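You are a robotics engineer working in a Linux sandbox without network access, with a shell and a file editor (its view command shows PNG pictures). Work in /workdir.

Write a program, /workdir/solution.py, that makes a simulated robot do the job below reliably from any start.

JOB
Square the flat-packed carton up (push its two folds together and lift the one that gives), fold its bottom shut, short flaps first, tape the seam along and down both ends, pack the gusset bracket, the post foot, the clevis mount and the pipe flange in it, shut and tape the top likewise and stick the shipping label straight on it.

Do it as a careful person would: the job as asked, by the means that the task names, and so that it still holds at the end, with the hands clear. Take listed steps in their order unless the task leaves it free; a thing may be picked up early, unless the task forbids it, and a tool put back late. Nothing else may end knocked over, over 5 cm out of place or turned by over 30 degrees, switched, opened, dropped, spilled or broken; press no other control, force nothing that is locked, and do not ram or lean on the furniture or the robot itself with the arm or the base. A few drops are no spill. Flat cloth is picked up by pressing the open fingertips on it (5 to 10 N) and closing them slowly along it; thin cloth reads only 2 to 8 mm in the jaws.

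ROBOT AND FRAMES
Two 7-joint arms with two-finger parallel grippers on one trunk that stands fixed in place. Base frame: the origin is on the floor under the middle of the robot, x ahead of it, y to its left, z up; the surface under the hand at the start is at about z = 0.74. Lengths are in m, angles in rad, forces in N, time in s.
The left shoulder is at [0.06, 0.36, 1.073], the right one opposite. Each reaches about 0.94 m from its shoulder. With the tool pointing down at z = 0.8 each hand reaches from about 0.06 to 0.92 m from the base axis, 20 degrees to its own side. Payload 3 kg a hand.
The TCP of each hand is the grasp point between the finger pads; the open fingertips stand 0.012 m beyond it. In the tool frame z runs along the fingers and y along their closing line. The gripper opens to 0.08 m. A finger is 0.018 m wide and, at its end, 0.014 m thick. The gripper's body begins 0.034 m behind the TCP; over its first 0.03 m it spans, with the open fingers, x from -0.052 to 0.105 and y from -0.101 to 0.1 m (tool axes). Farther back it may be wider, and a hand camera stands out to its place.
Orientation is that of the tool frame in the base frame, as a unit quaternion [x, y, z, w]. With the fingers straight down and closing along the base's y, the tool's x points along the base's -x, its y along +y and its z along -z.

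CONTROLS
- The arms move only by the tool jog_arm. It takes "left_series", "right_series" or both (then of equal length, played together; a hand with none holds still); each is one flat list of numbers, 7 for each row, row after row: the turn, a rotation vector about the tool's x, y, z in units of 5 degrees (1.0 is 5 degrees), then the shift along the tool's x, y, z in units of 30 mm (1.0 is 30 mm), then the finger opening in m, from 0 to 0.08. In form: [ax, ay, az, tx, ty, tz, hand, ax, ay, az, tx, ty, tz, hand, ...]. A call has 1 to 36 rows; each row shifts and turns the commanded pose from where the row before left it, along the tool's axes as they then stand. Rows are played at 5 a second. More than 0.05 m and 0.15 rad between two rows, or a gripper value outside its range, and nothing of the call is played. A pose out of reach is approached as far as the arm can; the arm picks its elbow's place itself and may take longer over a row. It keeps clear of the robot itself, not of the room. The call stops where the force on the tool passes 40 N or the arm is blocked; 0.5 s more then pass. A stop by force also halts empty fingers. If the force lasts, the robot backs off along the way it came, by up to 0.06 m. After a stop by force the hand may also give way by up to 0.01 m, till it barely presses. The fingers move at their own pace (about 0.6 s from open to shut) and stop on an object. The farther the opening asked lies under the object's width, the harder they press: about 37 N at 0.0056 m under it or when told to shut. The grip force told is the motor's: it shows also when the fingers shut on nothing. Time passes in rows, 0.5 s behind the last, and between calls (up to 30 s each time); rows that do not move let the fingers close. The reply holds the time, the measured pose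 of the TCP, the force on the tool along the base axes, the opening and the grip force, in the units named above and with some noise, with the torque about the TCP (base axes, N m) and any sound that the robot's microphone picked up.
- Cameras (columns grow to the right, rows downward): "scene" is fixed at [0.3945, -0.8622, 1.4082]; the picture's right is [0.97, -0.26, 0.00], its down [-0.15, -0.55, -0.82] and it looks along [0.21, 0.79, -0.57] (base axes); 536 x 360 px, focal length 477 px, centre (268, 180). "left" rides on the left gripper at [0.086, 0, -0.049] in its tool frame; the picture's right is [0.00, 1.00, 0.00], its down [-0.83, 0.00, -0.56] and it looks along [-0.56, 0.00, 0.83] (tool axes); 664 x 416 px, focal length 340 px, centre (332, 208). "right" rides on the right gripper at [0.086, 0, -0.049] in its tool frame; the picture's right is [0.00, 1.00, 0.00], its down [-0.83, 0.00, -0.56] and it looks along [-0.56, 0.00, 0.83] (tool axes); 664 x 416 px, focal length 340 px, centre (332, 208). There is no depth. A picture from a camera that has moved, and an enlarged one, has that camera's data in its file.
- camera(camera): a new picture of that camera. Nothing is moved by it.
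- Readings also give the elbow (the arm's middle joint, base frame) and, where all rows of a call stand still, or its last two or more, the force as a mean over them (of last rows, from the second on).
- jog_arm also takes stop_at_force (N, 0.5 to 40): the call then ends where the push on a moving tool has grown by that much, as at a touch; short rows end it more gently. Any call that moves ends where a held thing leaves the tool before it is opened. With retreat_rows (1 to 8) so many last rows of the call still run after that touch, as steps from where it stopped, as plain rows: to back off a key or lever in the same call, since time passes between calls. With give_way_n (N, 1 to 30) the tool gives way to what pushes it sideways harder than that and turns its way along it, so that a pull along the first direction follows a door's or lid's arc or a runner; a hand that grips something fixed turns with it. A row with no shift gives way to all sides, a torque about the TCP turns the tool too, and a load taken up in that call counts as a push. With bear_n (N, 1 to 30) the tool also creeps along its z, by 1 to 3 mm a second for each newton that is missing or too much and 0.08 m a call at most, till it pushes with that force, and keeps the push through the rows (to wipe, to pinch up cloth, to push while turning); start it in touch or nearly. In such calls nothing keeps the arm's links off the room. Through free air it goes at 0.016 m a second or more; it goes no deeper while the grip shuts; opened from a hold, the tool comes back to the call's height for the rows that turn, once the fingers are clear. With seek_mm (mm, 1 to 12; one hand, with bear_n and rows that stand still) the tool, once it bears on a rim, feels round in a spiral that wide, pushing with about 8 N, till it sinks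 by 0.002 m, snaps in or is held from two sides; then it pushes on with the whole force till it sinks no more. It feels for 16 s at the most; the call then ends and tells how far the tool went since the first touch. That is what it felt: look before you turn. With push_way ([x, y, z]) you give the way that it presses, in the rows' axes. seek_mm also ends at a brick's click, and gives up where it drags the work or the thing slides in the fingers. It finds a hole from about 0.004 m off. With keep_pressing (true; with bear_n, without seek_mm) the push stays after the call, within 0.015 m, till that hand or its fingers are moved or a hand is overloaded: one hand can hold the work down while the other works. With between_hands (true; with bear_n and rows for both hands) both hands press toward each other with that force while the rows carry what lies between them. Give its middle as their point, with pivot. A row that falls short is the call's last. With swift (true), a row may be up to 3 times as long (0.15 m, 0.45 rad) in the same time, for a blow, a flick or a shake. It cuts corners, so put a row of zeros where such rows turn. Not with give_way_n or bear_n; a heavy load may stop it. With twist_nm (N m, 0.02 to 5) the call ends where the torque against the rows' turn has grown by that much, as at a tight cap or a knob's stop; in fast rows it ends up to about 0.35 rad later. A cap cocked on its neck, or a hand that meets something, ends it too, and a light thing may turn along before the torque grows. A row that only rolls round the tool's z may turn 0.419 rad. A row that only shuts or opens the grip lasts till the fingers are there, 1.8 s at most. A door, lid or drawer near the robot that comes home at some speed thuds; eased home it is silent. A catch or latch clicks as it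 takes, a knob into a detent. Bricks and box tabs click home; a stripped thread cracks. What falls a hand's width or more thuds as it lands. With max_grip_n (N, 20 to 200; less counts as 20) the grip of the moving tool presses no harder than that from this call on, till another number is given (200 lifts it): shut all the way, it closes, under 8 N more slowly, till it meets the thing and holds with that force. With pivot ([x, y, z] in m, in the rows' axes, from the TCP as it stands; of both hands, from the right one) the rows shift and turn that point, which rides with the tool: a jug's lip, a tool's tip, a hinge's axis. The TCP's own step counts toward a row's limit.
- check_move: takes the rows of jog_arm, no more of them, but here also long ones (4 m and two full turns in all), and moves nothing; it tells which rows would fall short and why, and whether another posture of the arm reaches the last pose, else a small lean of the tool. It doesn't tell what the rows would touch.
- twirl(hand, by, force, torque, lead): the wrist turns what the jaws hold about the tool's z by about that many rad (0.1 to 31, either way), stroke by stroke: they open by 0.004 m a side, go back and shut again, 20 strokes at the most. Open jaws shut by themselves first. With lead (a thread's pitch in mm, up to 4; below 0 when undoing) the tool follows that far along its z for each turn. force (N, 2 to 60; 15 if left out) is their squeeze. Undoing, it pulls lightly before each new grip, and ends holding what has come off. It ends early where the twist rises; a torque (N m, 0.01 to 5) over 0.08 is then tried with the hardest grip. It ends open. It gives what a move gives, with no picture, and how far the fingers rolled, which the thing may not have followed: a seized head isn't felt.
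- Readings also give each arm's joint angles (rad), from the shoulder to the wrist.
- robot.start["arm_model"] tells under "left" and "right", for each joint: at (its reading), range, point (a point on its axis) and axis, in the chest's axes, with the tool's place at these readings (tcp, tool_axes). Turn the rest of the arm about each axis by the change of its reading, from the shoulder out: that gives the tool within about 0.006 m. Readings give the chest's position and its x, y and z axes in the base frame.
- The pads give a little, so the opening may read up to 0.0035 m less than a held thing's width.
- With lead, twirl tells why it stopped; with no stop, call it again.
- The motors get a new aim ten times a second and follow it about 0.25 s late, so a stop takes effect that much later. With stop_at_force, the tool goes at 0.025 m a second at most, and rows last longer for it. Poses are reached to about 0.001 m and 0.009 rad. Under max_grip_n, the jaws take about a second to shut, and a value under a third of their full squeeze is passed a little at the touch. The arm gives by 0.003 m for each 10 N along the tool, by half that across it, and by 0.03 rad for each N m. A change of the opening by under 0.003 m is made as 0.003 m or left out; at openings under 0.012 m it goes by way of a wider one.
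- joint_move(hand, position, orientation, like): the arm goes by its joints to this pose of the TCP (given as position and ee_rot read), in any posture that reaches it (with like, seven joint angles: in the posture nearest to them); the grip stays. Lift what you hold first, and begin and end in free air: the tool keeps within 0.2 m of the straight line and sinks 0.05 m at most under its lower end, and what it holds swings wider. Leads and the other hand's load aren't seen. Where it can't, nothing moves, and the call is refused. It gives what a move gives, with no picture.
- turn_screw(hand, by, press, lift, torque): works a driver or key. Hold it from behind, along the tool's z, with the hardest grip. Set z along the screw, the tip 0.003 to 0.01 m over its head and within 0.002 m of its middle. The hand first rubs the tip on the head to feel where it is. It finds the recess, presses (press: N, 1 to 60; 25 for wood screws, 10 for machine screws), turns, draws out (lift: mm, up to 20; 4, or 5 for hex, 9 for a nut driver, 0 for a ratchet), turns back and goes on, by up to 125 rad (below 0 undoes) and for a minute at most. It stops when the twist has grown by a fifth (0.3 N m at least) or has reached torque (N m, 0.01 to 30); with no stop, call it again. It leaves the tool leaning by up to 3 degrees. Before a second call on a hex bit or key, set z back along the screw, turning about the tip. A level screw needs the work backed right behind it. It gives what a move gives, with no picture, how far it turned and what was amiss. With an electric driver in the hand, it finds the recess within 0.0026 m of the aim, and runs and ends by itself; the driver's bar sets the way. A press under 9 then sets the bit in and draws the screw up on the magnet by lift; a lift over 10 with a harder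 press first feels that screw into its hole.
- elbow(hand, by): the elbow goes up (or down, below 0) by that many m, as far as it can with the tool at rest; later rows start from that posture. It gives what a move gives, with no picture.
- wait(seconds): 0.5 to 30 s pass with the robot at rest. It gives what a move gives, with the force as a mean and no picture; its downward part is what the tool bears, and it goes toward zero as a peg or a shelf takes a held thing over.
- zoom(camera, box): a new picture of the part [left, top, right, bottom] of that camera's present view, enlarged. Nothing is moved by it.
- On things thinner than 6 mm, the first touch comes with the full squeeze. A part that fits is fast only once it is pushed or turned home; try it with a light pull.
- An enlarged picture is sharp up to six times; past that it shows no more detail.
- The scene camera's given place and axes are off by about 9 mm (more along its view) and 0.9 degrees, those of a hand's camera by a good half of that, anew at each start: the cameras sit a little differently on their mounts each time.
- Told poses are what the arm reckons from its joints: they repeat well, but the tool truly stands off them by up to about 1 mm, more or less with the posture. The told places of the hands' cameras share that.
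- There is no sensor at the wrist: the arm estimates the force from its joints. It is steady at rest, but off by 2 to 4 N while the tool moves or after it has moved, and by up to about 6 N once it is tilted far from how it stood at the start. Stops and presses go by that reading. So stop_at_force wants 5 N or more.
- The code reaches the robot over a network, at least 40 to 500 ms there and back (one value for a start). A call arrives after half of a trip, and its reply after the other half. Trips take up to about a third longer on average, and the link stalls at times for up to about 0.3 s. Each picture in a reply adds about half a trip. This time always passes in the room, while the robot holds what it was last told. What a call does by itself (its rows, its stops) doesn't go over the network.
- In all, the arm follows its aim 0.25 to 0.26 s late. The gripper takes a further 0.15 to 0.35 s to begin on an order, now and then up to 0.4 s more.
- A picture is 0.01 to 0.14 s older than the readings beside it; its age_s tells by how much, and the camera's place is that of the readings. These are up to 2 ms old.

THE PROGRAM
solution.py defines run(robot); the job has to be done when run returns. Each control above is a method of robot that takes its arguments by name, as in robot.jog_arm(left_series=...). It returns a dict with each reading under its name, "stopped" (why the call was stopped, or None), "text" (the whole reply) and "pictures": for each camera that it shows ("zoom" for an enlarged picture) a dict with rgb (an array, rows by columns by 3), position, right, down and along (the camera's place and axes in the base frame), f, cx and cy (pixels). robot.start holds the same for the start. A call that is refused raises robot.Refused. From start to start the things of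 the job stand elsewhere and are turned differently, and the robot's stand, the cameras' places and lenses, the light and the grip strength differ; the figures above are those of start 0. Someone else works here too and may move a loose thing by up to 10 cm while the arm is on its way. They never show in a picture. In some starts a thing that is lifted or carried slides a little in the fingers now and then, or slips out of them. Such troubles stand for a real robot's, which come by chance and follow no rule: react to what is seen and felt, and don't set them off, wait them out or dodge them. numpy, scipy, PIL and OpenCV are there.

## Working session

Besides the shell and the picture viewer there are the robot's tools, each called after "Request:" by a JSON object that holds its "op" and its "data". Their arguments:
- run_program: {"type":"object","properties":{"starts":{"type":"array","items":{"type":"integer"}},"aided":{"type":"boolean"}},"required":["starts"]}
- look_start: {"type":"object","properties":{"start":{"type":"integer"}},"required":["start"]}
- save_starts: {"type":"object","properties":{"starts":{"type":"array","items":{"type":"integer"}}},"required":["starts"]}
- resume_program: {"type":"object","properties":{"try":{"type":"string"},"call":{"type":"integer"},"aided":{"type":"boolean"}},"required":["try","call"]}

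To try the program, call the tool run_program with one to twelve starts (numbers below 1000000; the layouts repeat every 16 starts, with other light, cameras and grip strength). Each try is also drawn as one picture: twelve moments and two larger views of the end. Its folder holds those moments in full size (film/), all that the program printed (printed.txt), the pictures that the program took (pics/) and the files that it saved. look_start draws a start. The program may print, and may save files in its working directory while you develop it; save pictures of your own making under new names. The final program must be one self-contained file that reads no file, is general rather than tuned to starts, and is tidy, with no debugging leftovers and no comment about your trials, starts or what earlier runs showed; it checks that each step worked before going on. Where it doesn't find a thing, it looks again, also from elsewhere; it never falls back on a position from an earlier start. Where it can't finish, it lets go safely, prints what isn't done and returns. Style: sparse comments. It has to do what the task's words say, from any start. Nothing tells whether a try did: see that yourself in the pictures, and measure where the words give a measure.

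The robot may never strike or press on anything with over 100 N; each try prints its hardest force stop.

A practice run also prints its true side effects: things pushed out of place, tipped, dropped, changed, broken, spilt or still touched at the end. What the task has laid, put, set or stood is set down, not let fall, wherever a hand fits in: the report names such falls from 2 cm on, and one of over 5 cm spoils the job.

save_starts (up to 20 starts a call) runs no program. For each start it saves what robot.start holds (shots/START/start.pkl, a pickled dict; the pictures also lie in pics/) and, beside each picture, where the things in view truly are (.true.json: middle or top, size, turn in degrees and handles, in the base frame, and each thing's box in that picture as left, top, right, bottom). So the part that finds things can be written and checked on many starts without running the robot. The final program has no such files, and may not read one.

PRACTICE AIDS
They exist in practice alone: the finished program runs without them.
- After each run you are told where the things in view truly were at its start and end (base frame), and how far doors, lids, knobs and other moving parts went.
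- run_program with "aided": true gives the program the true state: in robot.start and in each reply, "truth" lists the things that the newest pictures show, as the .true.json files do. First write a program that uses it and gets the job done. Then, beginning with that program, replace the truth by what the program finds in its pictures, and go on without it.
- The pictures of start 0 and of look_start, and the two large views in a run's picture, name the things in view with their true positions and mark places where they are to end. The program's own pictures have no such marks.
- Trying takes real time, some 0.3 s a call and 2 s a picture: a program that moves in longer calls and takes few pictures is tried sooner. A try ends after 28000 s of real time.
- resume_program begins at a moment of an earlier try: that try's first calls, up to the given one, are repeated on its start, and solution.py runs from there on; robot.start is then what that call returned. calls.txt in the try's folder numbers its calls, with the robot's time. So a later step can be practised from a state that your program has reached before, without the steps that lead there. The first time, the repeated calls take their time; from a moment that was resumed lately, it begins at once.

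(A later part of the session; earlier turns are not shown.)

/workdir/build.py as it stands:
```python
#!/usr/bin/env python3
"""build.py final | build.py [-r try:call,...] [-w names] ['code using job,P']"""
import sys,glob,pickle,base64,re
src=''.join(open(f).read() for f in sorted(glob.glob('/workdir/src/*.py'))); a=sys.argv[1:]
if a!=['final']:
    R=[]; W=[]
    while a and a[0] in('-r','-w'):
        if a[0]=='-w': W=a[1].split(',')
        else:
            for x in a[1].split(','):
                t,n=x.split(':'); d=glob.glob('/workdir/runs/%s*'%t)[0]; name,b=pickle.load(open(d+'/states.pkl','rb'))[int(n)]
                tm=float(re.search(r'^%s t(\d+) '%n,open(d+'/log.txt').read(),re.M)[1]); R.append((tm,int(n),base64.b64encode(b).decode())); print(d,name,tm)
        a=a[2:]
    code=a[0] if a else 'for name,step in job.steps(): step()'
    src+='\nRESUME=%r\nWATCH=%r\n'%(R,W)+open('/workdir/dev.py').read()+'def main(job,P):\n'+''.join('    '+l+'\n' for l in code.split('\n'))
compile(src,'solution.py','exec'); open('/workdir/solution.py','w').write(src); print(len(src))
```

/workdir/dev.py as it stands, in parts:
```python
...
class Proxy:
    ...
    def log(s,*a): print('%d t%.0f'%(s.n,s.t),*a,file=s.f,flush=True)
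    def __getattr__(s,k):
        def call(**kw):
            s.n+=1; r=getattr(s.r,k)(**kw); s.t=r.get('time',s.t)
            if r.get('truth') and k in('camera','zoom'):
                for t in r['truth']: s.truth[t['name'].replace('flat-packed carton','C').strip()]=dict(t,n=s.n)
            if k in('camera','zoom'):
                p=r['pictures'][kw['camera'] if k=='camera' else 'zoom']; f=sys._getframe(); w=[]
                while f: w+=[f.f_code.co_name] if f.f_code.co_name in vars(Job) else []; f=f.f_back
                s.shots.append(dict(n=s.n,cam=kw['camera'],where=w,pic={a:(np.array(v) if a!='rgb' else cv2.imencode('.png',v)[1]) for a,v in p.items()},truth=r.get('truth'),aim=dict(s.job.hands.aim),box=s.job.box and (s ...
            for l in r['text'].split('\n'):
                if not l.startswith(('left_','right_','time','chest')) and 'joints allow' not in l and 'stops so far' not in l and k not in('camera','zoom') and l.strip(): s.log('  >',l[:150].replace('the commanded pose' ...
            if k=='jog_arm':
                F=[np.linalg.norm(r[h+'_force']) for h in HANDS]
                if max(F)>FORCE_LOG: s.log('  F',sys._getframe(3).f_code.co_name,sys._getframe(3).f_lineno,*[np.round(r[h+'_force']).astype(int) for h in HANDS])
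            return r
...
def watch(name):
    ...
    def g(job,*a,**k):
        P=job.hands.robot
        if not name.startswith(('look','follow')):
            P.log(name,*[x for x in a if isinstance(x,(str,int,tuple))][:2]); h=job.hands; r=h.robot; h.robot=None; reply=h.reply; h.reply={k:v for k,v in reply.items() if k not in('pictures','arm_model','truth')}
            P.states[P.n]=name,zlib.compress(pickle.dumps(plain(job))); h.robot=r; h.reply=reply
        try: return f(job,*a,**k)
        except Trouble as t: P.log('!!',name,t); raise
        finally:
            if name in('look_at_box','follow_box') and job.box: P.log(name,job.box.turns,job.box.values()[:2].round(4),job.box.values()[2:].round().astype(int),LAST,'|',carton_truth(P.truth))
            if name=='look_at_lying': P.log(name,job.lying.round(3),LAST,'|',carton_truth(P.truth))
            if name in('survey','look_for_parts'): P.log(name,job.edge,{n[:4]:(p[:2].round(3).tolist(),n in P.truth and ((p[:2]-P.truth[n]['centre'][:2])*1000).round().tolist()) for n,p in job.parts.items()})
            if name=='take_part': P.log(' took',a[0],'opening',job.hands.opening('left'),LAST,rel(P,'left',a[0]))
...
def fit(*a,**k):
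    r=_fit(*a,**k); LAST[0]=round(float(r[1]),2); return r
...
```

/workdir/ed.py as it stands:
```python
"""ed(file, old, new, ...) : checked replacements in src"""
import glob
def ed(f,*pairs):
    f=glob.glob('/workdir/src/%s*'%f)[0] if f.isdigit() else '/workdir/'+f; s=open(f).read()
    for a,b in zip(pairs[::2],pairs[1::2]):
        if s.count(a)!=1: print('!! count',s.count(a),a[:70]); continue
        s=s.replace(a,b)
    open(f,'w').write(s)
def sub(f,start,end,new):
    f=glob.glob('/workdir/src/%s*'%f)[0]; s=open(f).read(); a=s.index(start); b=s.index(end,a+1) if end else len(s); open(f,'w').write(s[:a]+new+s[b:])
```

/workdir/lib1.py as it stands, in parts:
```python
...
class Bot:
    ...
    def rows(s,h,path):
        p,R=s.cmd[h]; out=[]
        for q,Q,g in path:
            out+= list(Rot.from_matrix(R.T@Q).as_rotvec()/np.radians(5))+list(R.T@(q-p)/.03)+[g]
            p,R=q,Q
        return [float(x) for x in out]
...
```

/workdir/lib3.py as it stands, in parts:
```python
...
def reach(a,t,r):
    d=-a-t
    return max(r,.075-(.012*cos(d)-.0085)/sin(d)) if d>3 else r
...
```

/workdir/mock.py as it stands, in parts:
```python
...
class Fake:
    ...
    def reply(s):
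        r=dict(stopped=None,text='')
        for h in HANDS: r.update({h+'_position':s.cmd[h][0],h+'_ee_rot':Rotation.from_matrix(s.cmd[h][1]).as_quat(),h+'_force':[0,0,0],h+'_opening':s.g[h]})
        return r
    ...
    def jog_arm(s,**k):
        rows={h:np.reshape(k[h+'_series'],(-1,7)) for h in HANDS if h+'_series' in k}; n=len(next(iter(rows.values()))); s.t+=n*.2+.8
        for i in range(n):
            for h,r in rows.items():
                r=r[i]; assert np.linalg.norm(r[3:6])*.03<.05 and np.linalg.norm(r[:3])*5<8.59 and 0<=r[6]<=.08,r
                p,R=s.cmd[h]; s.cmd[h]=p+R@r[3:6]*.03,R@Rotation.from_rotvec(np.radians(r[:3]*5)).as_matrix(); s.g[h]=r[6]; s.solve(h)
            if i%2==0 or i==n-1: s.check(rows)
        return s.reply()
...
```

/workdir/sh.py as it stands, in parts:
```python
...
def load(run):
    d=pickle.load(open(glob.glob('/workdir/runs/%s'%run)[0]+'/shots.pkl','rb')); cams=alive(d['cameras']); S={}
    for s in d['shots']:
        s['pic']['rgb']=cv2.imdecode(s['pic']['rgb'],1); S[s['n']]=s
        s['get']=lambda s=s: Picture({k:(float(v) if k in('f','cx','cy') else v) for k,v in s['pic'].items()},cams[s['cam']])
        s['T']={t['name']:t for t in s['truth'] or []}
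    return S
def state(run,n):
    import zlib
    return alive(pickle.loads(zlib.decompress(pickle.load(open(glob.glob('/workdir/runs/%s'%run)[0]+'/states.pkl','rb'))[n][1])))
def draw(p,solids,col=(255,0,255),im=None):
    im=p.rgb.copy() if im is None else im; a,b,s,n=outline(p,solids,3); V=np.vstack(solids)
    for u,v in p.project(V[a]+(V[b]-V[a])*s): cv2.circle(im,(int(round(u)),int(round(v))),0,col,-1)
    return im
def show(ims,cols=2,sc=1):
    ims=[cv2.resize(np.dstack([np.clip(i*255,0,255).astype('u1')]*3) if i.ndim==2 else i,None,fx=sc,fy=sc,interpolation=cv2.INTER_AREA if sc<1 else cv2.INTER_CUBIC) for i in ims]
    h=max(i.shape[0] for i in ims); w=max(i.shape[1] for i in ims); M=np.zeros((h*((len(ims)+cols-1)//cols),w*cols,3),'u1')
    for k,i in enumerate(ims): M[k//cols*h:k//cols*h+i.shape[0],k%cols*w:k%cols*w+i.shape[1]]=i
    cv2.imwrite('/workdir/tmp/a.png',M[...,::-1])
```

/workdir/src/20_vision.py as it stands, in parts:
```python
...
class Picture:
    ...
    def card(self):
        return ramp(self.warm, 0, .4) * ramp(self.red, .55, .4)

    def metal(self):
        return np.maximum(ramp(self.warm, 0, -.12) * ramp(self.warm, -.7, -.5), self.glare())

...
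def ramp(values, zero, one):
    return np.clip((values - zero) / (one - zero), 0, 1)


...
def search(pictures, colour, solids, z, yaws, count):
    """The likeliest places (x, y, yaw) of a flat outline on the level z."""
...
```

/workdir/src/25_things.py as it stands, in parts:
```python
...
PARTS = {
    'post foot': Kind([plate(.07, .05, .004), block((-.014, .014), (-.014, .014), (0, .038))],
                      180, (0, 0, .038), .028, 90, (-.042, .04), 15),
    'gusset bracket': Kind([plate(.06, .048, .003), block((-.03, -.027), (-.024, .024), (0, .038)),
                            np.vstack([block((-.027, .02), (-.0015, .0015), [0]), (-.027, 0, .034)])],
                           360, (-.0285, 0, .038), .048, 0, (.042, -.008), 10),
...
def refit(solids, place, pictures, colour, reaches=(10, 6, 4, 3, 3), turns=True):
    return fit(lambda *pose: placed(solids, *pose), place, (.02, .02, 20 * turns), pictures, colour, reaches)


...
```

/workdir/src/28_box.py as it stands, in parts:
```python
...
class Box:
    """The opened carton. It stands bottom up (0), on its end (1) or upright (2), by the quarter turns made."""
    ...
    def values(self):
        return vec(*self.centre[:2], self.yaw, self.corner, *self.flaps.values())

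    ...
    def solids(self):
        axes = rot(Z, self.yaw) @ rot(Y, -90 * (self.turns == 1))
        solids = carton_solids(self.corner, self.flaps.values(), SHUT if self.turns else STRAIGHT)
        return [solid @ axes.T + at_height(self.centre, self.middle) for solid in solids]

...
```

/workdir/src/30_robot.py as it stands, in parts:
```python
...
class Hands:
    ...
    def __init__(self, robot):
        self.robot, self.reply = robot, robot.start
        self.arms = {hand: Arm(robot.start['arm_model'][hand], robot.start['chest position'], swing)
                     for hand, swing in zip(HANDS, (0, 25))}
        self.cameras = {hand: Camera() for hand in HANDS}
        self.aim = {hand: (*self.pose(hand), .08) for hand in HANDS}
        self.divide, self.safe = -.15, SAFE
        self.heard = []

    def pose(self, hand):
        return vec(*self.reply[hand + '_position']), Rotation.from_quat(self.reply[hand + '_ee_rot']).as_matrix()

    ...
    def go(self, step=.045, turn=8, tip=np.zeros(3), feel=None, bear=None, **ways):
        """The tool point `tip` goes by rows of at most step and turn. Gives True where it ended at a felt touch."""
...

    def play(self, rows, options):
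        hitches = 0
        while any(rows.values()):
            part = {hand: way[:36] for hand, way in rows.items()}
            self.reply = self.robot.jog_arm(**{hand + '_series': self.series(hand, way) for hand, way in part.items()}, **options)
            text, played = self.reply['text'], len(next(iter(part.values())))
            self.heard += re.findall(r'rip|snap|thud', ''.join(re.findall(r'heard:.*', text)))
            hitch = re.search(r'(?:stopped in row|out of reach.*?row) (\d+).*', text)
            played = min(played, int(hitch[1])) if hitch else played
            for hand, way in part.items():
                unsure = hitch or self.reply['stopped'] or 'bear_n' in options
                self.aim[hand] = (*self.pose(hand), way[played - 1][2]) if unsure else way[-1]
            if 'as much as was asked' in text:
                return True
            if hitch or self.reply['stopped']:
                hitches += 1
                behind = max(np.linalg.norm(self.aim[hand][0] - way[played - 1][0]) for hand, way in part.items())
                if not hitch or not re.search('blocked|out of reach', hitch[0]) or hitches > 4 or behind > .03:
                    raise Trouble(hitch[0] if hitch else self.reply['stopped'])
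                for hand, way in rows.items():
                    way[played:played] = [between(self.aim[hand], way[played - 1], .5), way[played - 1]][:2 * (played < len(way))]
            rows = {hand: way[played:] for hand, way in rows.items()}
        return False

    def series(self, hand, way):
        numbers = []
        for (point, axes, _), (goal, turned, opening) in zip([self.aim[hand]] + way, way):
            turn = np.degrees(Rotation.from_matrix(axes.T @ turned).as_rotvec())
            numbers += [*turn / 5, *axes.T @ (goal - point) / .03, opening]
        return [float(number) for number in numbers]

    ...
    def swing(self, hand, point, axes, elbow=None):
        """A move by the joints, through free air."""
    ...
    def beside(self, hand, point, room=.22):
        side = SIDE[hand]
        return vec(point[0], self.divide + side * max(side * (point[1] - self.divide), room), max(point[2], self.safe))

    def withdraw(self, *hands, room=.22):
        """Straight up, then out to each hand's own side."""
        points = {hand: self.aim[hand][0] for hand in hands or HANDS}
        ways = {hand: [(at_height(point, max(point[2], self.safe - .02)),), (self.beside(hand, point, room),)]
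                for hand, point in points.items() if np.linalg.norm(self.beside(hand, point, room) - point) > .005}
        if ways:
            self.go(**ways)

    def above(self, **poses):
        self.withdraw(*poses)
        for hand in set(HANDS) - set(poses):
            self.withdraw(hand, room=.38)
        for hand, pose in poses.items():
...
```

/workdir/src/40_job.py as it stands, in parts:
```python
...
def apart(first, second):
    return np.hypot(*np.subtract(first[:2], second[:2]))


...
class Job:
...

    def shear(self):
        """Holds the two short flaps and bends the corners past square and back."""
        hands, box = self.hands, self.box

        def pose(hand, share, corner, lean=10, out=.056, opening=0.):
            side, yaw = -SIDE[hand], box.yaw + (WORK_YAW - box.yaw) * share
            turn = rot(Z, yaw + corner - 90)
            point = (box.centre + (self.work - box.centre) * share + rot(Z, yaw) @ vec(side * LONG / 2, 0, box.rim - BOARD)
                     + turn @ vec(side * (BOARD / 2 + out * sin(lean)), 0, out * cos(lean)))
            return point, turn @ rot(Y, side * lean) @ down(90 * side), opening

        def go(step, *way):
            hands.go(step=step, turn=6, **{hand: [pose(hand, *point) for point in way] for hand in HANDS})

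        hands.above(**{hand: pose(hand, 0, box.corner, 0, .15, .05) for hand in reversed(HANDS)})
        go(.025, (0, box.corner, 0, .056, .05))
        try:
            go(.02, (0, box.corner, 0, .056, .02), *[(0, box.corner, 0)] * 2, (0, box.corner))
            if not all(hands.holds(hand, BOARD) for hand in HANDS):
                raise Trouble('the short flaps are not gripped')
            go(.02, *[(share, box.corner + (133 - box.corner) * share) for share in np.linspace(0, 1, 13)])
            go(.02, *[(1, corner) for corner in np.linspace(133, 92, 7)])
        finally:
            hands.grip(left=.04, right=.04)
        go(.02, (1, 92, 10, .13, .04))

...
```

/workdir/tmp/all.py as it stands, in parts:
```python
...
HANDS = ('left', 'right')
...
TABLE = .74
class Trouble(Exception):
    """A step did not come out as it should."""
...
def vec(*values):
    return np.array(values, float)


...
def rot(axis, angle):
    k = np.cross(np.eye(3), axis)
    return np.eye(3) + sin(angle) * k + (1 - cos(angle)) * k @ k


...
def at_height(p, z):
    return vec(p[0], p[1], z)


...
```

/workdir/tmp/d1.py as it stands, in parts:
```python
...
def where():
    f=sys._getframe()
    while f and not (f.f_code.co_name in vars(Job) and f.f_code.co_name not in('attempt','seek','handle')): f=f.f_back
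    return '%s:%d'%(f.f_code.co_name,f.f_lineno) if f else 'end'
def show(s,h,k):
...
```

View /workdir/tmp/a.png

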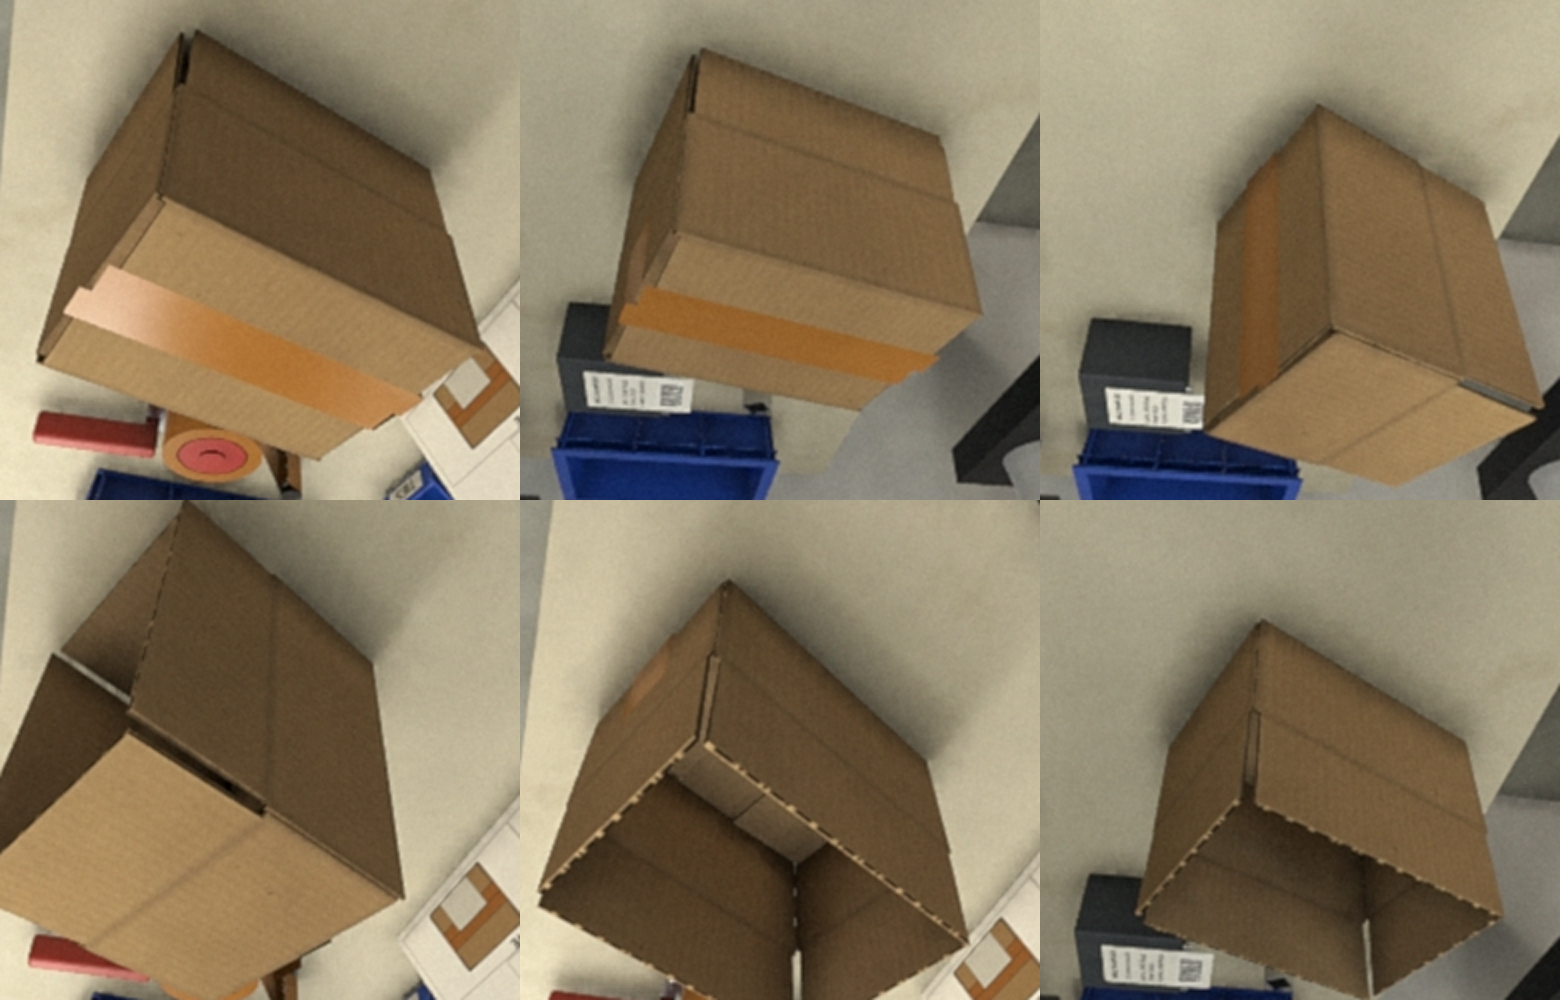

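```bash
cd /workdir && ls runs | tail -25; grep -n "def tape" -A45 lib3.py | head -90; cat runs/043*/printed.txt | cut -c1-200 | tail -40
```

```text
043_start10
044_start10
045_start10
046_start12
046_start2
047_start0
047_start1
047_start2
047_start3
047_start4
047_start5
047_start6
047_start7
048_start10
048_start11
048_start12
048_start13
048_start14
048_start15
048_start8
048_start9
049_start10
049_start14
049_start2
049_start5
123:def tape(b,x,gun,yaw):
124-    az=x.psi+90; G=rot(Z,yaw); g=vec(*gun,.769)+G@[-.06,-.017,0]; tip={'right':vec(-.205,-.038,0)}
125-    b.go(right=(aside('right',b.cmd['right'][0]),None)); b.move('right',g+.3*Z,G@DOWN,10)
126-    b.go(right=(g+.06*Z,G@DOWN,.05)); b.go(right=(g,G@DOWN),step=.02); b.go(right=[(g,G@DOWN,0.)]*3); print(b.last['right_opening'],b.last['right_finger_force'])
127-    b.go(right=(g+.3*Z,G@DOWN),step=.03)
128-    b.go(right=(x.at(.17,0,.07),use(-25,az)),turn=.1,tip=tip); b.show('up'); b.q()
129-    def mv(*K,step=.004,**k):
130-        b.go(right=[(x.at(e,0,z),use(phi,az)) for e,z,phi in K],tip=tip,step=step,turn=.07,**k)
131-        p,R=b.pose('right'); M=rot(Z,x.psi).T; print(K[-1],'at',((M@(p+R@tip['right']-x.at(0,0)))*1000).round(0),'F',(M@b.force('right')).round(1),'FL',(M@b.force('left')).round(1),b.last['right_opening'])
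132-    mv((.135,-.05,-25),step=.02); mv((.108,-.05,-25),step=.003)
133-    mv((.108,0,-25)); mv((.106,.006,-15),(.1,.008,0),step=.002); mv((.04,.008,5))
134-    L=lambda gap:x.tips(90,90,.024,t=40,gap=gap,g=.08)
135-    pads(b,.03,left=[(x.at(-.08,0,.04),None),(x.at(-.09,.1,.06),None),(x.at(-.05,.12,.06),L(0)[1]),L(.02)]); pads(b,.004,left=L(-.002)); b.show('side')
136-    mv((-.1,.008,15),step=.006)
137-    mv((-.112,.011,25),(-.124,.009,40),(-.128,0,55),(-.126,-.012,60),(-.119,-.014,62),(-.113,-.016,64),step=.003); mv((-.113,-.055,64)); b.pic('scene')
138-    mv((-.115,-.055,56),(-.116,-.055,48),(-.118,-.055,40),step=.003)
139-    mv((-.15,-.05,40),step=.008); pads(b,.02,left=[L(.1)]); mv((-.19,.06,30),step=.03)
140-    b.go(left=(aside('left',b.cmd['left'][0]),None))
141-    b.go(right=(x.at(0,-.25,.1),use(0,az)),tip=tip)
142-    b.go(right=(g+.3*Z,G@DOWN),turn=.1); b.go(right=(g+.03*Z,None),step=.03); b.go(right=(g-.005*Z,None),step=.005,kw=dict(stop_at_force=6)); b.go(right=[(None,None,.05)]*3); b.go(right=(g+.35*Z,None,.08))
143-def upright(t):
144-    f=t['C']; psi=f['yaw']-180; c=vec(*f['centre'][:2],0)+rot(Z,psi)@vec(-.0034,.0768,0); print(c,psi)
145-    return Box(c,psi,.843)
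146-def long_flaps(b,x,a0=-54):
147-    R=yawed(x.psi-90)
148-    F=lambda a,r=.06,out=0:x.tips(-90,a,reach(a,32,r)+out,t=32,along=-.06,g=.04)
149-    def K(a,r=.06,out=0,gap=0):
150-        t=np.interp(a,(0,80),(22,0)); Q=rot(Z,x.psi)@rot(X,-t)@rot(Y,-20)@DOWN
151-        return x.tips(90,a,reach(a,t,r)+out,gap,along=-.075)[0]-.032*Q[:,1],Q,.05
152-    under=lambda f:[f(a0+10,out=.05),f(a0-6,out=.02),f(a0-6,out=.003)]
153-    arc=lambda f,end:[f(a,.066-max(0,a+20)/110*.024) for a in range(end,a0-6,-10)][::-1]
154-    place(b,right=F(-25,.2),left=(x.at(0,.048,.15),R,.08))
155-    pads(b,.03,left=(x.at(0,.048,.07),R,.08),right=under(F)); b.show('ready')
156-    pads(b,.008,left=(x.at(0,.048,.0055),R,.08)); b.show('held')
157-    pads(b,right=arc(F,60)); b.show('front')
158-    pads(b,.02,left=[(x.at(0,.055,.09),R),(x.at(-.02,.14,.13),R)],right=[F(60,.049),F(75,.045)]); pads(b,.004,right=F(85,.043)); b.show('front')
159-    pads(b,.03,left=[K(-30,.17)]+under(K)); b.show('ready')
160-    pads(b,left=arc(K,75)); pads(b,.004,left=[K(85,.045),K(90,.045,gap=-.004)]); b.show('back')
161-    pads(b,.02,right=[F(60,.06),F(0,.15)]); b.show('off')
ready t484 l:[ 623 -141  916] e[1 0 0] F[ 0  0 -1] r:[ 583 -350  854] e[0 0 0] F[-2 -6  2] C[0.569, -0.253, 0.792] y153 t90 bB:90 bt:-69 bw:93 ft:-68 lt:56 lw:87 rB:90 rt:56 rw:87 
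held t486 l:[ 623 -141  852] e[0 0 1] F[ 0 -1  3] r:[ 583 -350  854] e[-1 -1  0] F[-2 -4  1] C[0.569, -0.253, 0.792] y153 t90 bB:90 bt:-69 bw:93 ft:-68 lt:91 lw:87 rB:90 rt:91 rw:87 
front t490 l:[ 623 -140  852] e[0 0 1] F[ 0 -1  2] r:[ 635 -248  882] e[ 0 -1  2] F[-1 -5  4] C[0.569, -0.253, 0.792] y153 t90 bB:90 bt:-69 bw:93 ft:56 lt:91 lw:87 rB:90 rt:91 rw:87 
front t494 l:[646 -50 976] e[ 0 -1  0] F[0 0 1] r:[ 638 -242  864] e[0 0 3] F[ 0  1 10] C[0.569, -0.253, 0.792] y153 t90 bB:90 bt:-69 bw:93 ft:83 lB:90 lt:90 lw:87 rB:90 rt:89 
ready t498 l:[592 -34 866] e[ 1  0 -1] F[ 0  1 -1] r:[ 638 -243  863] e[0 0 2] F[-2  0  7] C[0.569, -0.253, 0.792] y153 t90 bB:90 bt:-69 bw:93 ft:84 lB:90 lt:90 lw:87 rt:89 rw:87 
back t504 l:[ 534 -149  859] e[1 0 6] F[0 3 9] r:[ 637 -244  862] e[-1 -1  1] F[-2 -2  3] C[0.569, -0.253, 0.792] y154 t90 bB:90 bt:90 bw:93 ft:90 lB:90 lt:90 lw:87 rB:90 rt:90 rw:87 
off t507 l:[ 534 -149  859] e[1 0 6] F[0 3 8] r:[ 613 -291  996] e[-1 -1  1] F[-3 -4  2] C[0.569, -0.253, 0.792] y154 t90 bB:90 bt:90 bw:93 ft:90 lB:90 lt:90 lw:87 rB:90 rt:90 rw:87 
[ 0.599611   -0.18248216  0.        ] -26.0
0.0219 35.6
up t531 l:[ 534 -150  859] e[ 1 -1  5] F[ 0  3 10] r:[ 861 -310 1082] e[0 0 0] F[-2 -8 -4] C[0.569, -0.254, 0.792] y154 t90 bt:90 bw:93 ft:90 lt:90 lw:87 rt:90 rw:87 
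   q [ 1.21  0.66 -0.38  1.88  0.25  0.33  0.24] [-0.7   0.95  0.87  1.35  1.13  0.94  1.52] [0.18 0.13 1.28] [ 0.32 -0.5   1.21]
(0.135, -0.05, -25) at [135.   0. -50.] F [ 0.2 -6.8 -3. ] FL [-1.8  2.6 10.1] 0.0219
   > heard: rip
(0.108, -0.05, -25) at [115.  -1. -54.] F [ 6.8 -5.8 -3.3] FL [-1.6  2.4  9.7] 0.0219
   > heard: snap, rip, rip
(0.108, 0, -25) at [114.  -1.  -4.] F [ 6.2 -5.  -3.4] FL [-0.9  2.1  9.2] 0.022
   > heard: rip
(0.1, 0.008, 0) at [103.  -0.   9.] F [ 3.7 -7.6  6.2] FL [-0.8  2.6  9.4] 0.022
   > heard: rip, rip
(0.04, 0.008, 5) at [37. -0. 10.] F [ 1.9 -8.   5.3] FL [-1.3  2.4  9.9] 0.0219
side t552 l:[ 625 -134  860] e[ 1 -1  5] F[ 0 -1  8] r:[ 653 -208 1060] e[-1  1  1] F[-5 -8  6] C[0.569, -0.254, 0.792] y154 t90 bt:90 bw:93 ft:90 lt:90 lw:87 rt:90 rw:87 
   > heard: rip, rip, rip, rip
(-0.1, 0.008, 15) at [-100.   -1.    9.] F [ 2.4 -7.6  1.4] FL [ 1.  -1.2  7.1] 0.0219
   > heard: rip
(-0.113, -0.016, 64) at [-118.    1.  -20.] F [-6.2 -7.9 -2.2] FL [ 2.3 -2.   7.1] 0.022
   > heard: rip, rip, snap, rip
(-0.113, -0.055, 64) at [-118.   -0.  -58.] F [-4.3 -8.1 -3.6] FL [ 1.6 -0.9  7.7] 0.022
   > heard: snap
(-0.118, -0.055, 40) at [-121.   -1.  -57.] F [-4.1 -8.1 -3.8] FL [ 1.6 -1.1  7.6] 0.022
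(-0.15, -0.05, 40) at [-150.   -1.  -50.] F [ 0.2 -8.  -1.7] FL [ 1.4 -0.6  7.7] 0.022
(-0.19, 0.06, 30) at [-189.   -1.   60.] F [ 1.8 -7.1 -4.8] FL [ 0.2 -0.4 -1.1] 0.0219
   > stopped in row 7 (right hand): the force on the tool changed by as much as was asked; the commanded pose now lies on the row's line, as far along as the tool got
C[0.57, -0.254, 0.792] y154 t90 bt:90 bw:93 ft:90 lt:90 lw:87 rt:90 rw:87 
```

```bash
cd /workdir && cat > tmp/t.py <<'EOF'
exec(open('/workdir/sh.py').read())
ims=[]
for r,n in(('049_start5',236),('049_start2',202),('049_start14',205)):
    B=load(r); s=B[n]; p=s['get'](); box=Box(*s['box']); T=s['T']
    W=[T['flat-packed carton'+w]['centre'] for w in ('',' back wall') if 'flat-packed carton'+w in T]; print('true',np.mean(W,0),T['flat-packed carton']['yaw'], 'prior',box.values()[:4])
    def moved(*place): return Box(box.turns, *place, *box.values()[3:])
    for sp,re_ in(((.01,.01,3),(12,8,5,3,3)),((.03,.03,9),(12,8,5,3,3)),((.03,.03,9),(12,8,5,3,3,2,2,2))):
        v,f=fit(lambda *place: moved(*place).solids(), box.values()[:3], sp, [p], Picture.card,re_); print(v,f)
    ims+=[draw(p,moved(*v).solids())[40:330,170:500],p.card()[40:330,170:500]]
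show(ims,2,1.6)
EOF
python3 tmp/t.py
```

```text
true [ 0.5915 -0.186   0.866 ] -14.0 prior [  0.58881888  -0.18182307 -17.62752161  88.02532276]
[  0.58954993  -0.18257749 -14.08564798] 0.84
[  0.58966716  -0.18257507 -13.89214836] 0.8426966292134831
[  0.58957619  -0.18245469 -13.95331455] 0.848314606741573
true [ 0.6375 -0.163   0.866 ] -16.0 prior [  0.63080345  -0.15927734 -18.6978496   88.37496763]
[  0.633877    -0.15877512 -16.94915002] 0.7900552486187845
[  0.63390776  -0.15874103 -16.87990872] 0.8146067415730337
[  0.63391028  -0.15873845 -16.95410561] 0.8392857142857143
true [ 0.574 -0.186  0.866] -26.0 prior [  0.57289839  -0.18257028 -28.40326295  87.86458256]
[  0.57275502  -0.1816142  -25.50446758] 0.782608695652174
[  0.57276535  -0.18161294 -25.46660037] 0.782608695652174
[  0.57274416  -0.18152394 -25.45764337] 0.8024691358024691
```

View /workdir/tmp/a.png

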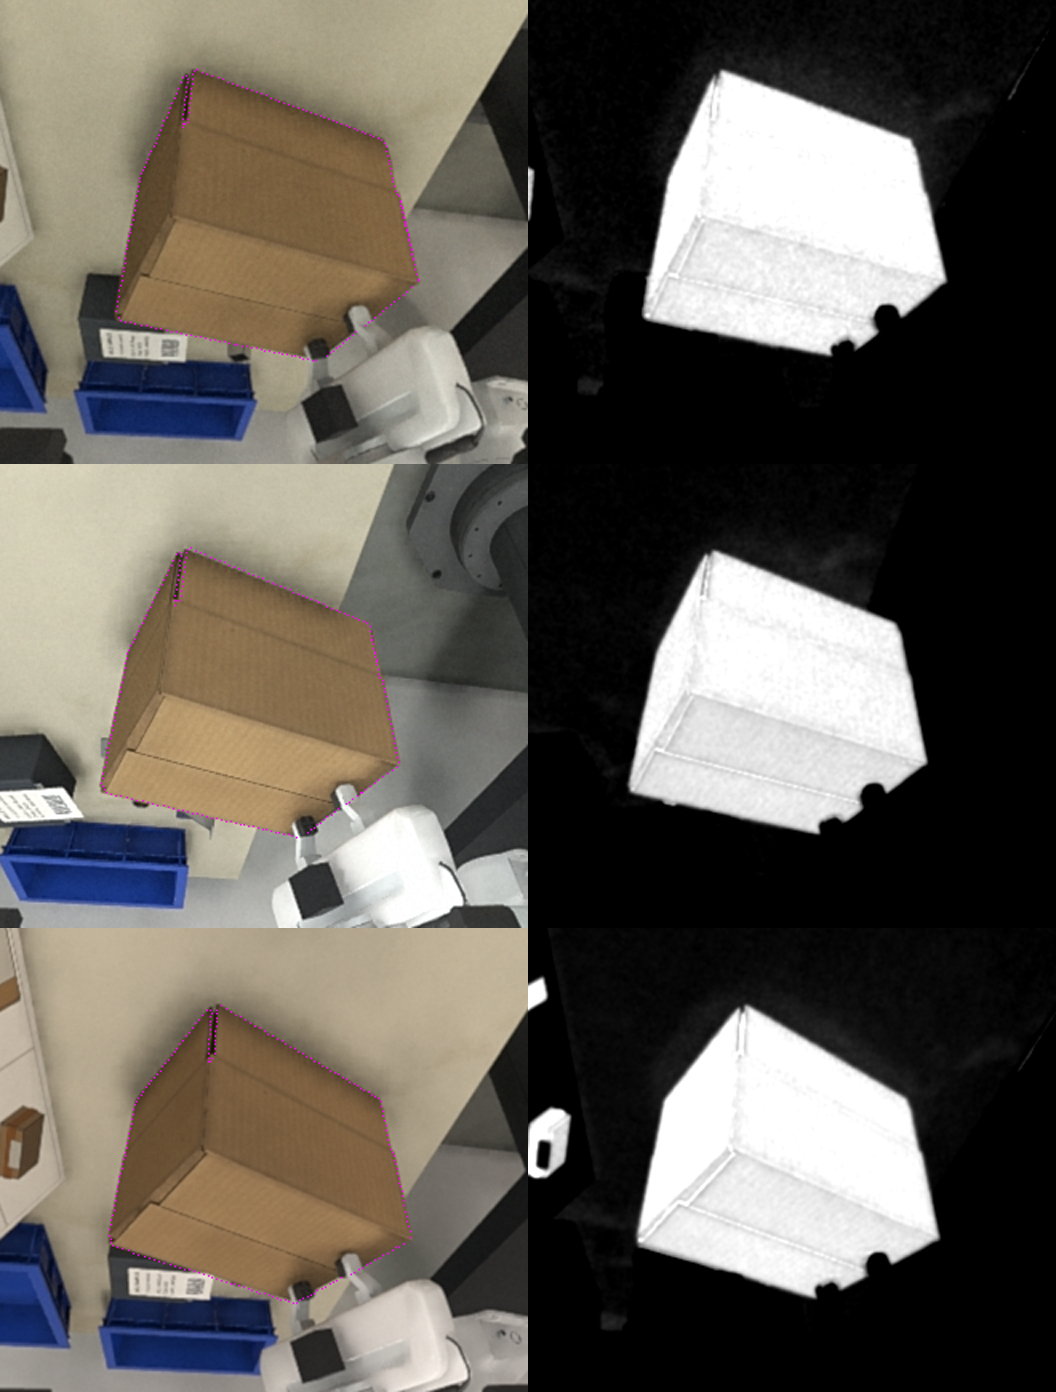

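```bash
cd /workdir && cat >> sh.py <<'EOF'
def true_box(s,turns):
    T=s['T']; C='flat-packed carton'
    if C not in T or C+' back wall' not in T: return None
    c=np.mean([T[C]['centre'],T[C+' back wall']['centre']],0); d=np.subtract(T[C+' back wall']['centre'],T[C]['centre'])
    return c,d
EOF
cat > tmp/t.py <<'EOF'
exec(open('/workdir/sh.py').read())
for r in('049_start5','049_start2','049_start14'):
    B=load(r); print(r,{h:(s['get']().camera.mount*1000).round(1) for h in HANDS for s in [next(x for x in B.values() if x['cam']==h)]})
    ks=sorted(B)
    for i,n in enumerate(ks):
        s=B[n]
        if s['where'][0]!='side_views' or 'look_at_box' not in s['where'] or i+1>=len(ks): continue
        box=Box(*B[ks[i+1]]['box']); t=true_box(s,0)
        if t is None or box.turns==1: continue
        out=[]
        for q in (B[ks[i-1]],s):
            p=q['get']()
            def shape(dz,sz,sx,sy,yaw,*f):
                b=Box(box.turns,0,0,0,*f); return [((a-(0,0,TABLE))*(sx,sy,sz)+(0,0,TABLE+dz))@rot(Z,yaw).T+at_height(t[0],0) for a in b.solids()]
            v,f=fit(shape,(0,1,1,1,*box.values()[2:]),(.01,.05,.05,.05,2,3,3,3,3,3),[p],Picture.card); out.append('dz %.1f h %.1f l %.1f w %.1f f %.2f'%(v[0]*1e3,(v[1]-1)*200,(v[2]-1)*210,(v[3]-1)*150,f))
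        print(n,box.turns,((box.centre-t[0])[:2]*1000).round(1),out)
EOF
python3 tmp/t.py
```

```text
049_start5 {'left': array([ 2.8,  1.9,  1.2, -2.1,  6.6, 10.3]), 'right': array([-7.1,  5.9,  3.9, -6.7,  9.6,  2.1])}
158 0 [0.  0.1] ['dz -1.2 h 1.4 l -1.8 w -0.0 f 0.90', 'dz 3.8 h -1.9 l -1.8 w -1.2 f 0.96']
176 0 [-0.2 -0.8] ['dz 2.4 h -2.4 l -0.5 w -2.3 f 0.87', 'dz 3.7 h -3.5 l -2.8 w 0.1 f 0.96']
191 0 [-0.2  0.1] ['dz 0.2 h -0.6 l -1.0 w -0.1 f 0.89', 'dz 2.6 h -2.5 l -3.0 w -0.1 f 0.93']
204 0 [-0.5 -0.1] ['dz 1.5 h -1.4 l -0.5 w -0.2 f 0.95', 'dz 2.4 h -1.8 l -4.7 w 1.4 f 0.92']
219 0 [-0.7  0.2] ['dz -1.4 h 0.5 l -0.2 w -2.2 f 0.74', 'dz 3.9 h -2.2 l -4.5 w 2.7 f 0.74']
277 0 [-0.6 -0.1] ['dz 1.3 h -0.9 l -0.2 w -2.0 f 0.78', 'dz 5.0 h -5.5 l -3.9 w 1.3 f 0.88']
315 2 [-0.4 -0.3] ['dz 1.0 h -1.9 l -3.5 w -1.2 f 0.85', 'dz 1.5 h -2.7 l -3.0 w 0.5 f 0.93']
330 2 [0.2 0.4] ['dz 3.6 h -5.5 l -0.1 w 1.0 f 0.82', 'dz 1.0 h -0.6 l -2.7 w -0.4 f 0.96']
344 2 [0.3 0.5] ['dz 0.8 h -2.3 l -0.5 w 0.6 f 0.84', 'dz 1.1 h -1.1 l -1.2 w -0.3 f 0.90']
049_start2 {'left': array([ 2.2,  4. , -4. , -6.1, -7.5, -1.7]), 'right': array([ 3.1, -2.1, -3.3,  0. , 11.6, -1. ])}
123 0 [-1.3 -0. ] ['dz 0.0 h -0.2 l 1.6 w -3.6 f 0.95', 'dz 6.2 h -4.1 l -1.5 w -0.3 f 0.90']
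141 0 [-1.7  0.2] ['dz 0.1 h -1.1 l 2.6 w -3.5 f 0.88', 'dz 7.9 h -5.3 l -4.3 w 2.9 f 0.93']
156 0 [-1.5  0.8] ['dz -0.3 h -0.3 l 1.9 w -0.6 f 0.90', 'dz 5.5 h -3.7 l -2.2 w 2.5 f 0.87']
170 0 [-1.8  0.3] ['dz 1.8 h -1.9 l 3.3 w 0.2 f 0.83', 'dz 5.8 h -3.5 l -5.9 w 4.5 f 0.92']
185 0 [-1.7  0.2] ['dz -3.8 h 1.8 l 0.8 w -4.1 f 0.73', 'dz 7.4 h -4.0 l -5.9 w 5.1 f 0.75']
049_start14 {'left': array([-2.2,  3. , -6.5, -4.9, -8.4,  0.8]), 'right': array([-3.2, -0.7, -3. ,  2.3,  1.1,  9.9])}
140 0 [0.6 0. ] ['dz -1.2 h 1.2 l -1.0 w -1.4 f 0.86', 'dz 3.3 h -2.4 l -1.8 w -1.0 f 0.92']
158 0 [-0.3  0.7] ['dz -2.3 h 0.9 l -1.0 w -2.0 f 0.90', 'dz 1.9 h -2.7 l -3.5 w -1.6 f 0.97']
173 0 [0.1 0.2] ['dz 0.4 h -0.7 l -0.9 w 0.2 f 0.89', 'dz 2.3 h -2.1 l -3.1 w -1.0 f 0.90']
188 0 [-0.1  0.4] ['dz -3.1 h 3.2 l -1.5 w -1.9 f 0.72', 'dz 2.1 h -1.7 l -3.3 w -0.9 f 0.74']
```

```bash
cd /workdir
cat > tmp/t.py <<'EOF'
exec(open('/workdir/sh.py').read())
def solid(self):
    usual = np.median(self.light[abs(self.warm) < .04])
    return np.maximum(self.metal(), ramp(self.light - usual, -.2, -.9))
ims=[]
for r in('049_start5','049_start2','049_start14','049_start10'):
    B=load(r)
    for n,s in B.items():
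        if s['where'][0]!='take_part' or r[-2:]=='10' and n>30: continue
        p=s['get'](); name=min((k for k in PARTS if k in s['T']),key=lambda k:apart(s['T'][k]['centre'],s['aim']['left'][0])); t=s['T'][name]; k=PARTS[name]
        g=vec(*t['centre'][:2],t['yaw']); o=[]
        for cue in(Picture.metal,solid):
            for d in((.002,-.002,2),(.02,0,0),(0,.025,0)):
                v,f=refit(k.solids,g+d,[p],cue,(16,10,6,4,3),k.period>0); o.append('%s %.2f'%(((v-g)*(1e3,1e3,1)).round().astype(int),f))
        print(r[-2:],n,name[:4],*o)
        if len(ims)<6 and s['aim']['left'][0][2]<.85: ims.append(solid(p))
show(ims,3,.6)
EOF
python3 tmp/t.py
```

```text
t5 26 clev [0 0 0] 0.90 [10 -2  0] 0.49 [ 4 23 -1] 0.17 [2 0 0] 0.62 [10 -2  0] 0.34 [ 4 25 -1] 0.12
t5 29 clev [0 0 0] 0.75 [11 -2  0] 0.44 [ 4 23 -2] 0.17 [ 3 -1  0] 0.78 [12 -2  0] 0.39 [ 4 23 -3] 0.14
t5 44 clev [1 0 0] 0.98 [10 -1  0] 0.50 [ 4 24 -1] 0.21 [2 0 0] 0.70 [11 -1  0] 0.29 [ 5 24 -1] 0.17
t5 47 clev [0 0 0] 0.76 [11 -2  0] 0.43 [ 4 23 -1] 0.16 [3 0 0] 0.74 [11 -1  0] 0.38 [ 4 23 -3] 0.14
t5 60 guss [1 0 0] 0.89 [14 -6  0] 0.41 [ 3 25  0] 0.21 [1 0 0] 0.86 [15 -6  0] 0.34 [ 3 25  0] 0.18
t5 63 guss [ 1  0 -1] 0.64 [14 -5  1] 0.31 [ 4 24 -1] 0.19 [1 1 0] 0.56 [12 -4  0] 0.19 [ 4 24 -1] 0.19
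t5 348 post [2 0 0] 0.88 [11  6  0] 0.30 [-6 21 -9] 0.15 [1 0 0] 0.95 [11  6  0] 0.30 [-6 20 -9] 0.14
t5 351 post [1 0 0] 0.65 [18 -3  6] 0.10 [ 3 24 -2] 0.07 [1 0 0] 0.63 [20 -3 -1] 0.08 [ 3 24 -2] 0.07
t2 26 guss [0 0 0] 0.38 [27 -2 -1] 0.15 [ 0 15  0] 0.09 [-1  1 -1] 0.50 [27 -2  0] 0.15 [ 3 19 -6] 0.14
t2 29 guss [ 0  1 -1] 0.36 [22  0  1] 0.11 [-6 24 -1] 0.07 [ 0  1 -1] 0.50 [23  0  1] 0.10 [-5 24 -1] 0.10
14 26 guss [1 0 0] 1.00 [23  7 -1] 0.38 [-5 19  0] 0.30 [ 1  0 -1] 0.99 [23  7 -1] 0.31 [-3 15 -1] 0.38
14 29 guss [ 1  0 -1] 0.73 [23  7 -1] 0.25 [ 1  1 -1] 0.62 [ 1  1 -1] 0.69 [23  8  0] 0.17 [ 1  1 -1] 0.68
14 42 clev [1 0 0] 1.00 [24 -7  0] 0.21 [ 6 16 -1] 0.40 [1 0 0] 1.00 [ 9 -3  0] 0.37 [ 6 16  0] 0.40
14 45 clev [1 0 0] 0.80 [24 -7 -1] 0.15 [-1 25  4] 0.03 [ 1  1 -1] 0.84 [24 -7 -1] 0.17 [-1 25  5] 0.02
10 26 guss [0 1 0] 0.79 [22 -4  0] 0.34 [ 3 15  1] 0.17 [0 1 0] 0.63 [27 -7  0] 0.19 [ 2 12  5] 0.23
10 29 guss [0 2 0] 0.35 [22 -5 -1] 0.11 [-6 21  0] 0.07 [ 0  2 -1] 0.46 [14 -2 -1] 0.11 [-2 17 -6] 0.13
```

```bash
cd /workdir && cat > tmp/p.py <<'EOF'
import sys; sys.path.insert(0,'/workdir')
from ed import *
sub('30','    def play(self','    def series(','''    def play(self, rows, options):
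        """Where an arm falls a little short of a row, the rest is played from where it got."""
        part = {hand: way[:36] for hand, way in rows.items()}
        series = {hand + '_series': self.series(hand, way) for hand, way in part.items()}
        self.reply = self.robot.jog_arm(**series, **options)
        text, stopped, played = self.reply['text'], self.reply['stopped'], min(map(len, part.values()))
        self.rips += ''.join(re.findall(r'heard:.*', text)).count('rip')
        hitch = re.search(r'(?:stopped in row|out of reach.*?row) (\\d+).*', text)
        played = min(played, int(hitch[1])) if hitch else played
        for hand, way in part.items():
            unsure = hitch or stopped or 'bear_n' in options
            self.aim[hand] = (*self.pose(hand), way[played - 1][2]) if unsure else way[-1]
        if 'as much as was asked' in text:
            return True
        if hitch or stopped:
            behind = max(np.linalg.norm(self.aim[hand][0] - way[played - 1][0]) for hand, way in part.items())
            if not hitch or not re.search('blocked|out of reach', hitch[0]) or behind > .035:
                raise Trouble(hitch[0] if hitch else stopped)
        rest = {hand: way[played:] for hand, way in rows.items() if way[played:]}
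        return bool(rest) and self.go(step=.049, turn=8.4, feel=options.get('stop_at_force'), bear=options.get('bear_n'), **rest)

''')
ed('30',"self.heard = []","self.rips = 0",
'''        if ways:
            self.go(**ways)
''','''        try:
            if ways:
                self.go(**ways)
        except Trouble:
            for hand in ways:
                self.swing(hand, self.beside(hand, self.aim[hand][0], room), self.aim[hand][1])
''')
ed('40','def shear(self):','def shear(self, most=137):',
'''            go(.02, *[(share, box.corner + (133 - box.corner) * share) for share in np.linspace(0, 1, 13)])
            go(.02, *[(1, corner) for corner in np.linspace(133, 92, 7)])
''','''            go(.02, *[(share, box.corner + (most - 8 - box.corner) * share) for share in np.linspace(0, 1, 13)])
            go(.002, (1, most), (1, most))
            go(.02, *[(1, corner) for corner in np.linspace(most, 94, 7)])
''','go(.02, (1, 92, 10, .13, .04))','go(.02, (1, 94, 10, .13, .04))')
ed('dev.py',"                F=[np.linalg.norm(r[h+'_force']) for h in HANDS]\n","""                F=[np.linalg.norm(r[h+'_force']) for h in HANDS]; f=sys._getframe()
                while f.f_back and f.f_code.co_name not in vars(Job): f=f.f_back
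                for h in HANDS:
                    q=vec(*r[h+'_joint angles'])
                    if h+'_series' in kw and abs(q[:,None]-s.job.hands.arms[h].limits).min()<.06: s.log('  Q',f.f_code.co_name,h,q.round(2))
""","sys._getframe(3).f_code.co_name,sys._getframe(3).f_lineno","f.f_code.co_name,f.f_lineno",
"P.log(name,*[x for x in a if isinstance(x,(str,int,tuple))][:2])","P.log(name,*[x if not isinstance(x,tuple) else np.round(x,3) for x in a if isinstance(x,(str,int,tuple)) and name!='put_gun_back'][:2])",
"l[:150].replace('the commanded pose','').replace('the force on the tool ','')","re.sub(r'the force on the tool |; the commanded pose.*|\\(the readings.*?\\)|, approached as far as the arm can| by as much as was asked|\\(1 is at the shoulder\\)','',l)[:150]")
EOF
python3 tmp/p.py; ./build.py -r 049_start5:158,049_start2:123,049_start14:140 'global FORCE_LOG; FORCE_LOG=8
job.hands.rips=0
job.shear({158:136,123:139,140:142}[P.n]); job.look_at_box(Box(0, *job.work[:2], WORK_YAW))
job.spread_until((BACK,FRONT),110); job.shut_short_flaps()'
```

```text
/workdir/runs/049_start5 shear 286.0
/workdir/runs/049_start2 shear 203.0
/workdir/runs/049_start14 shear 235.0
95538
```

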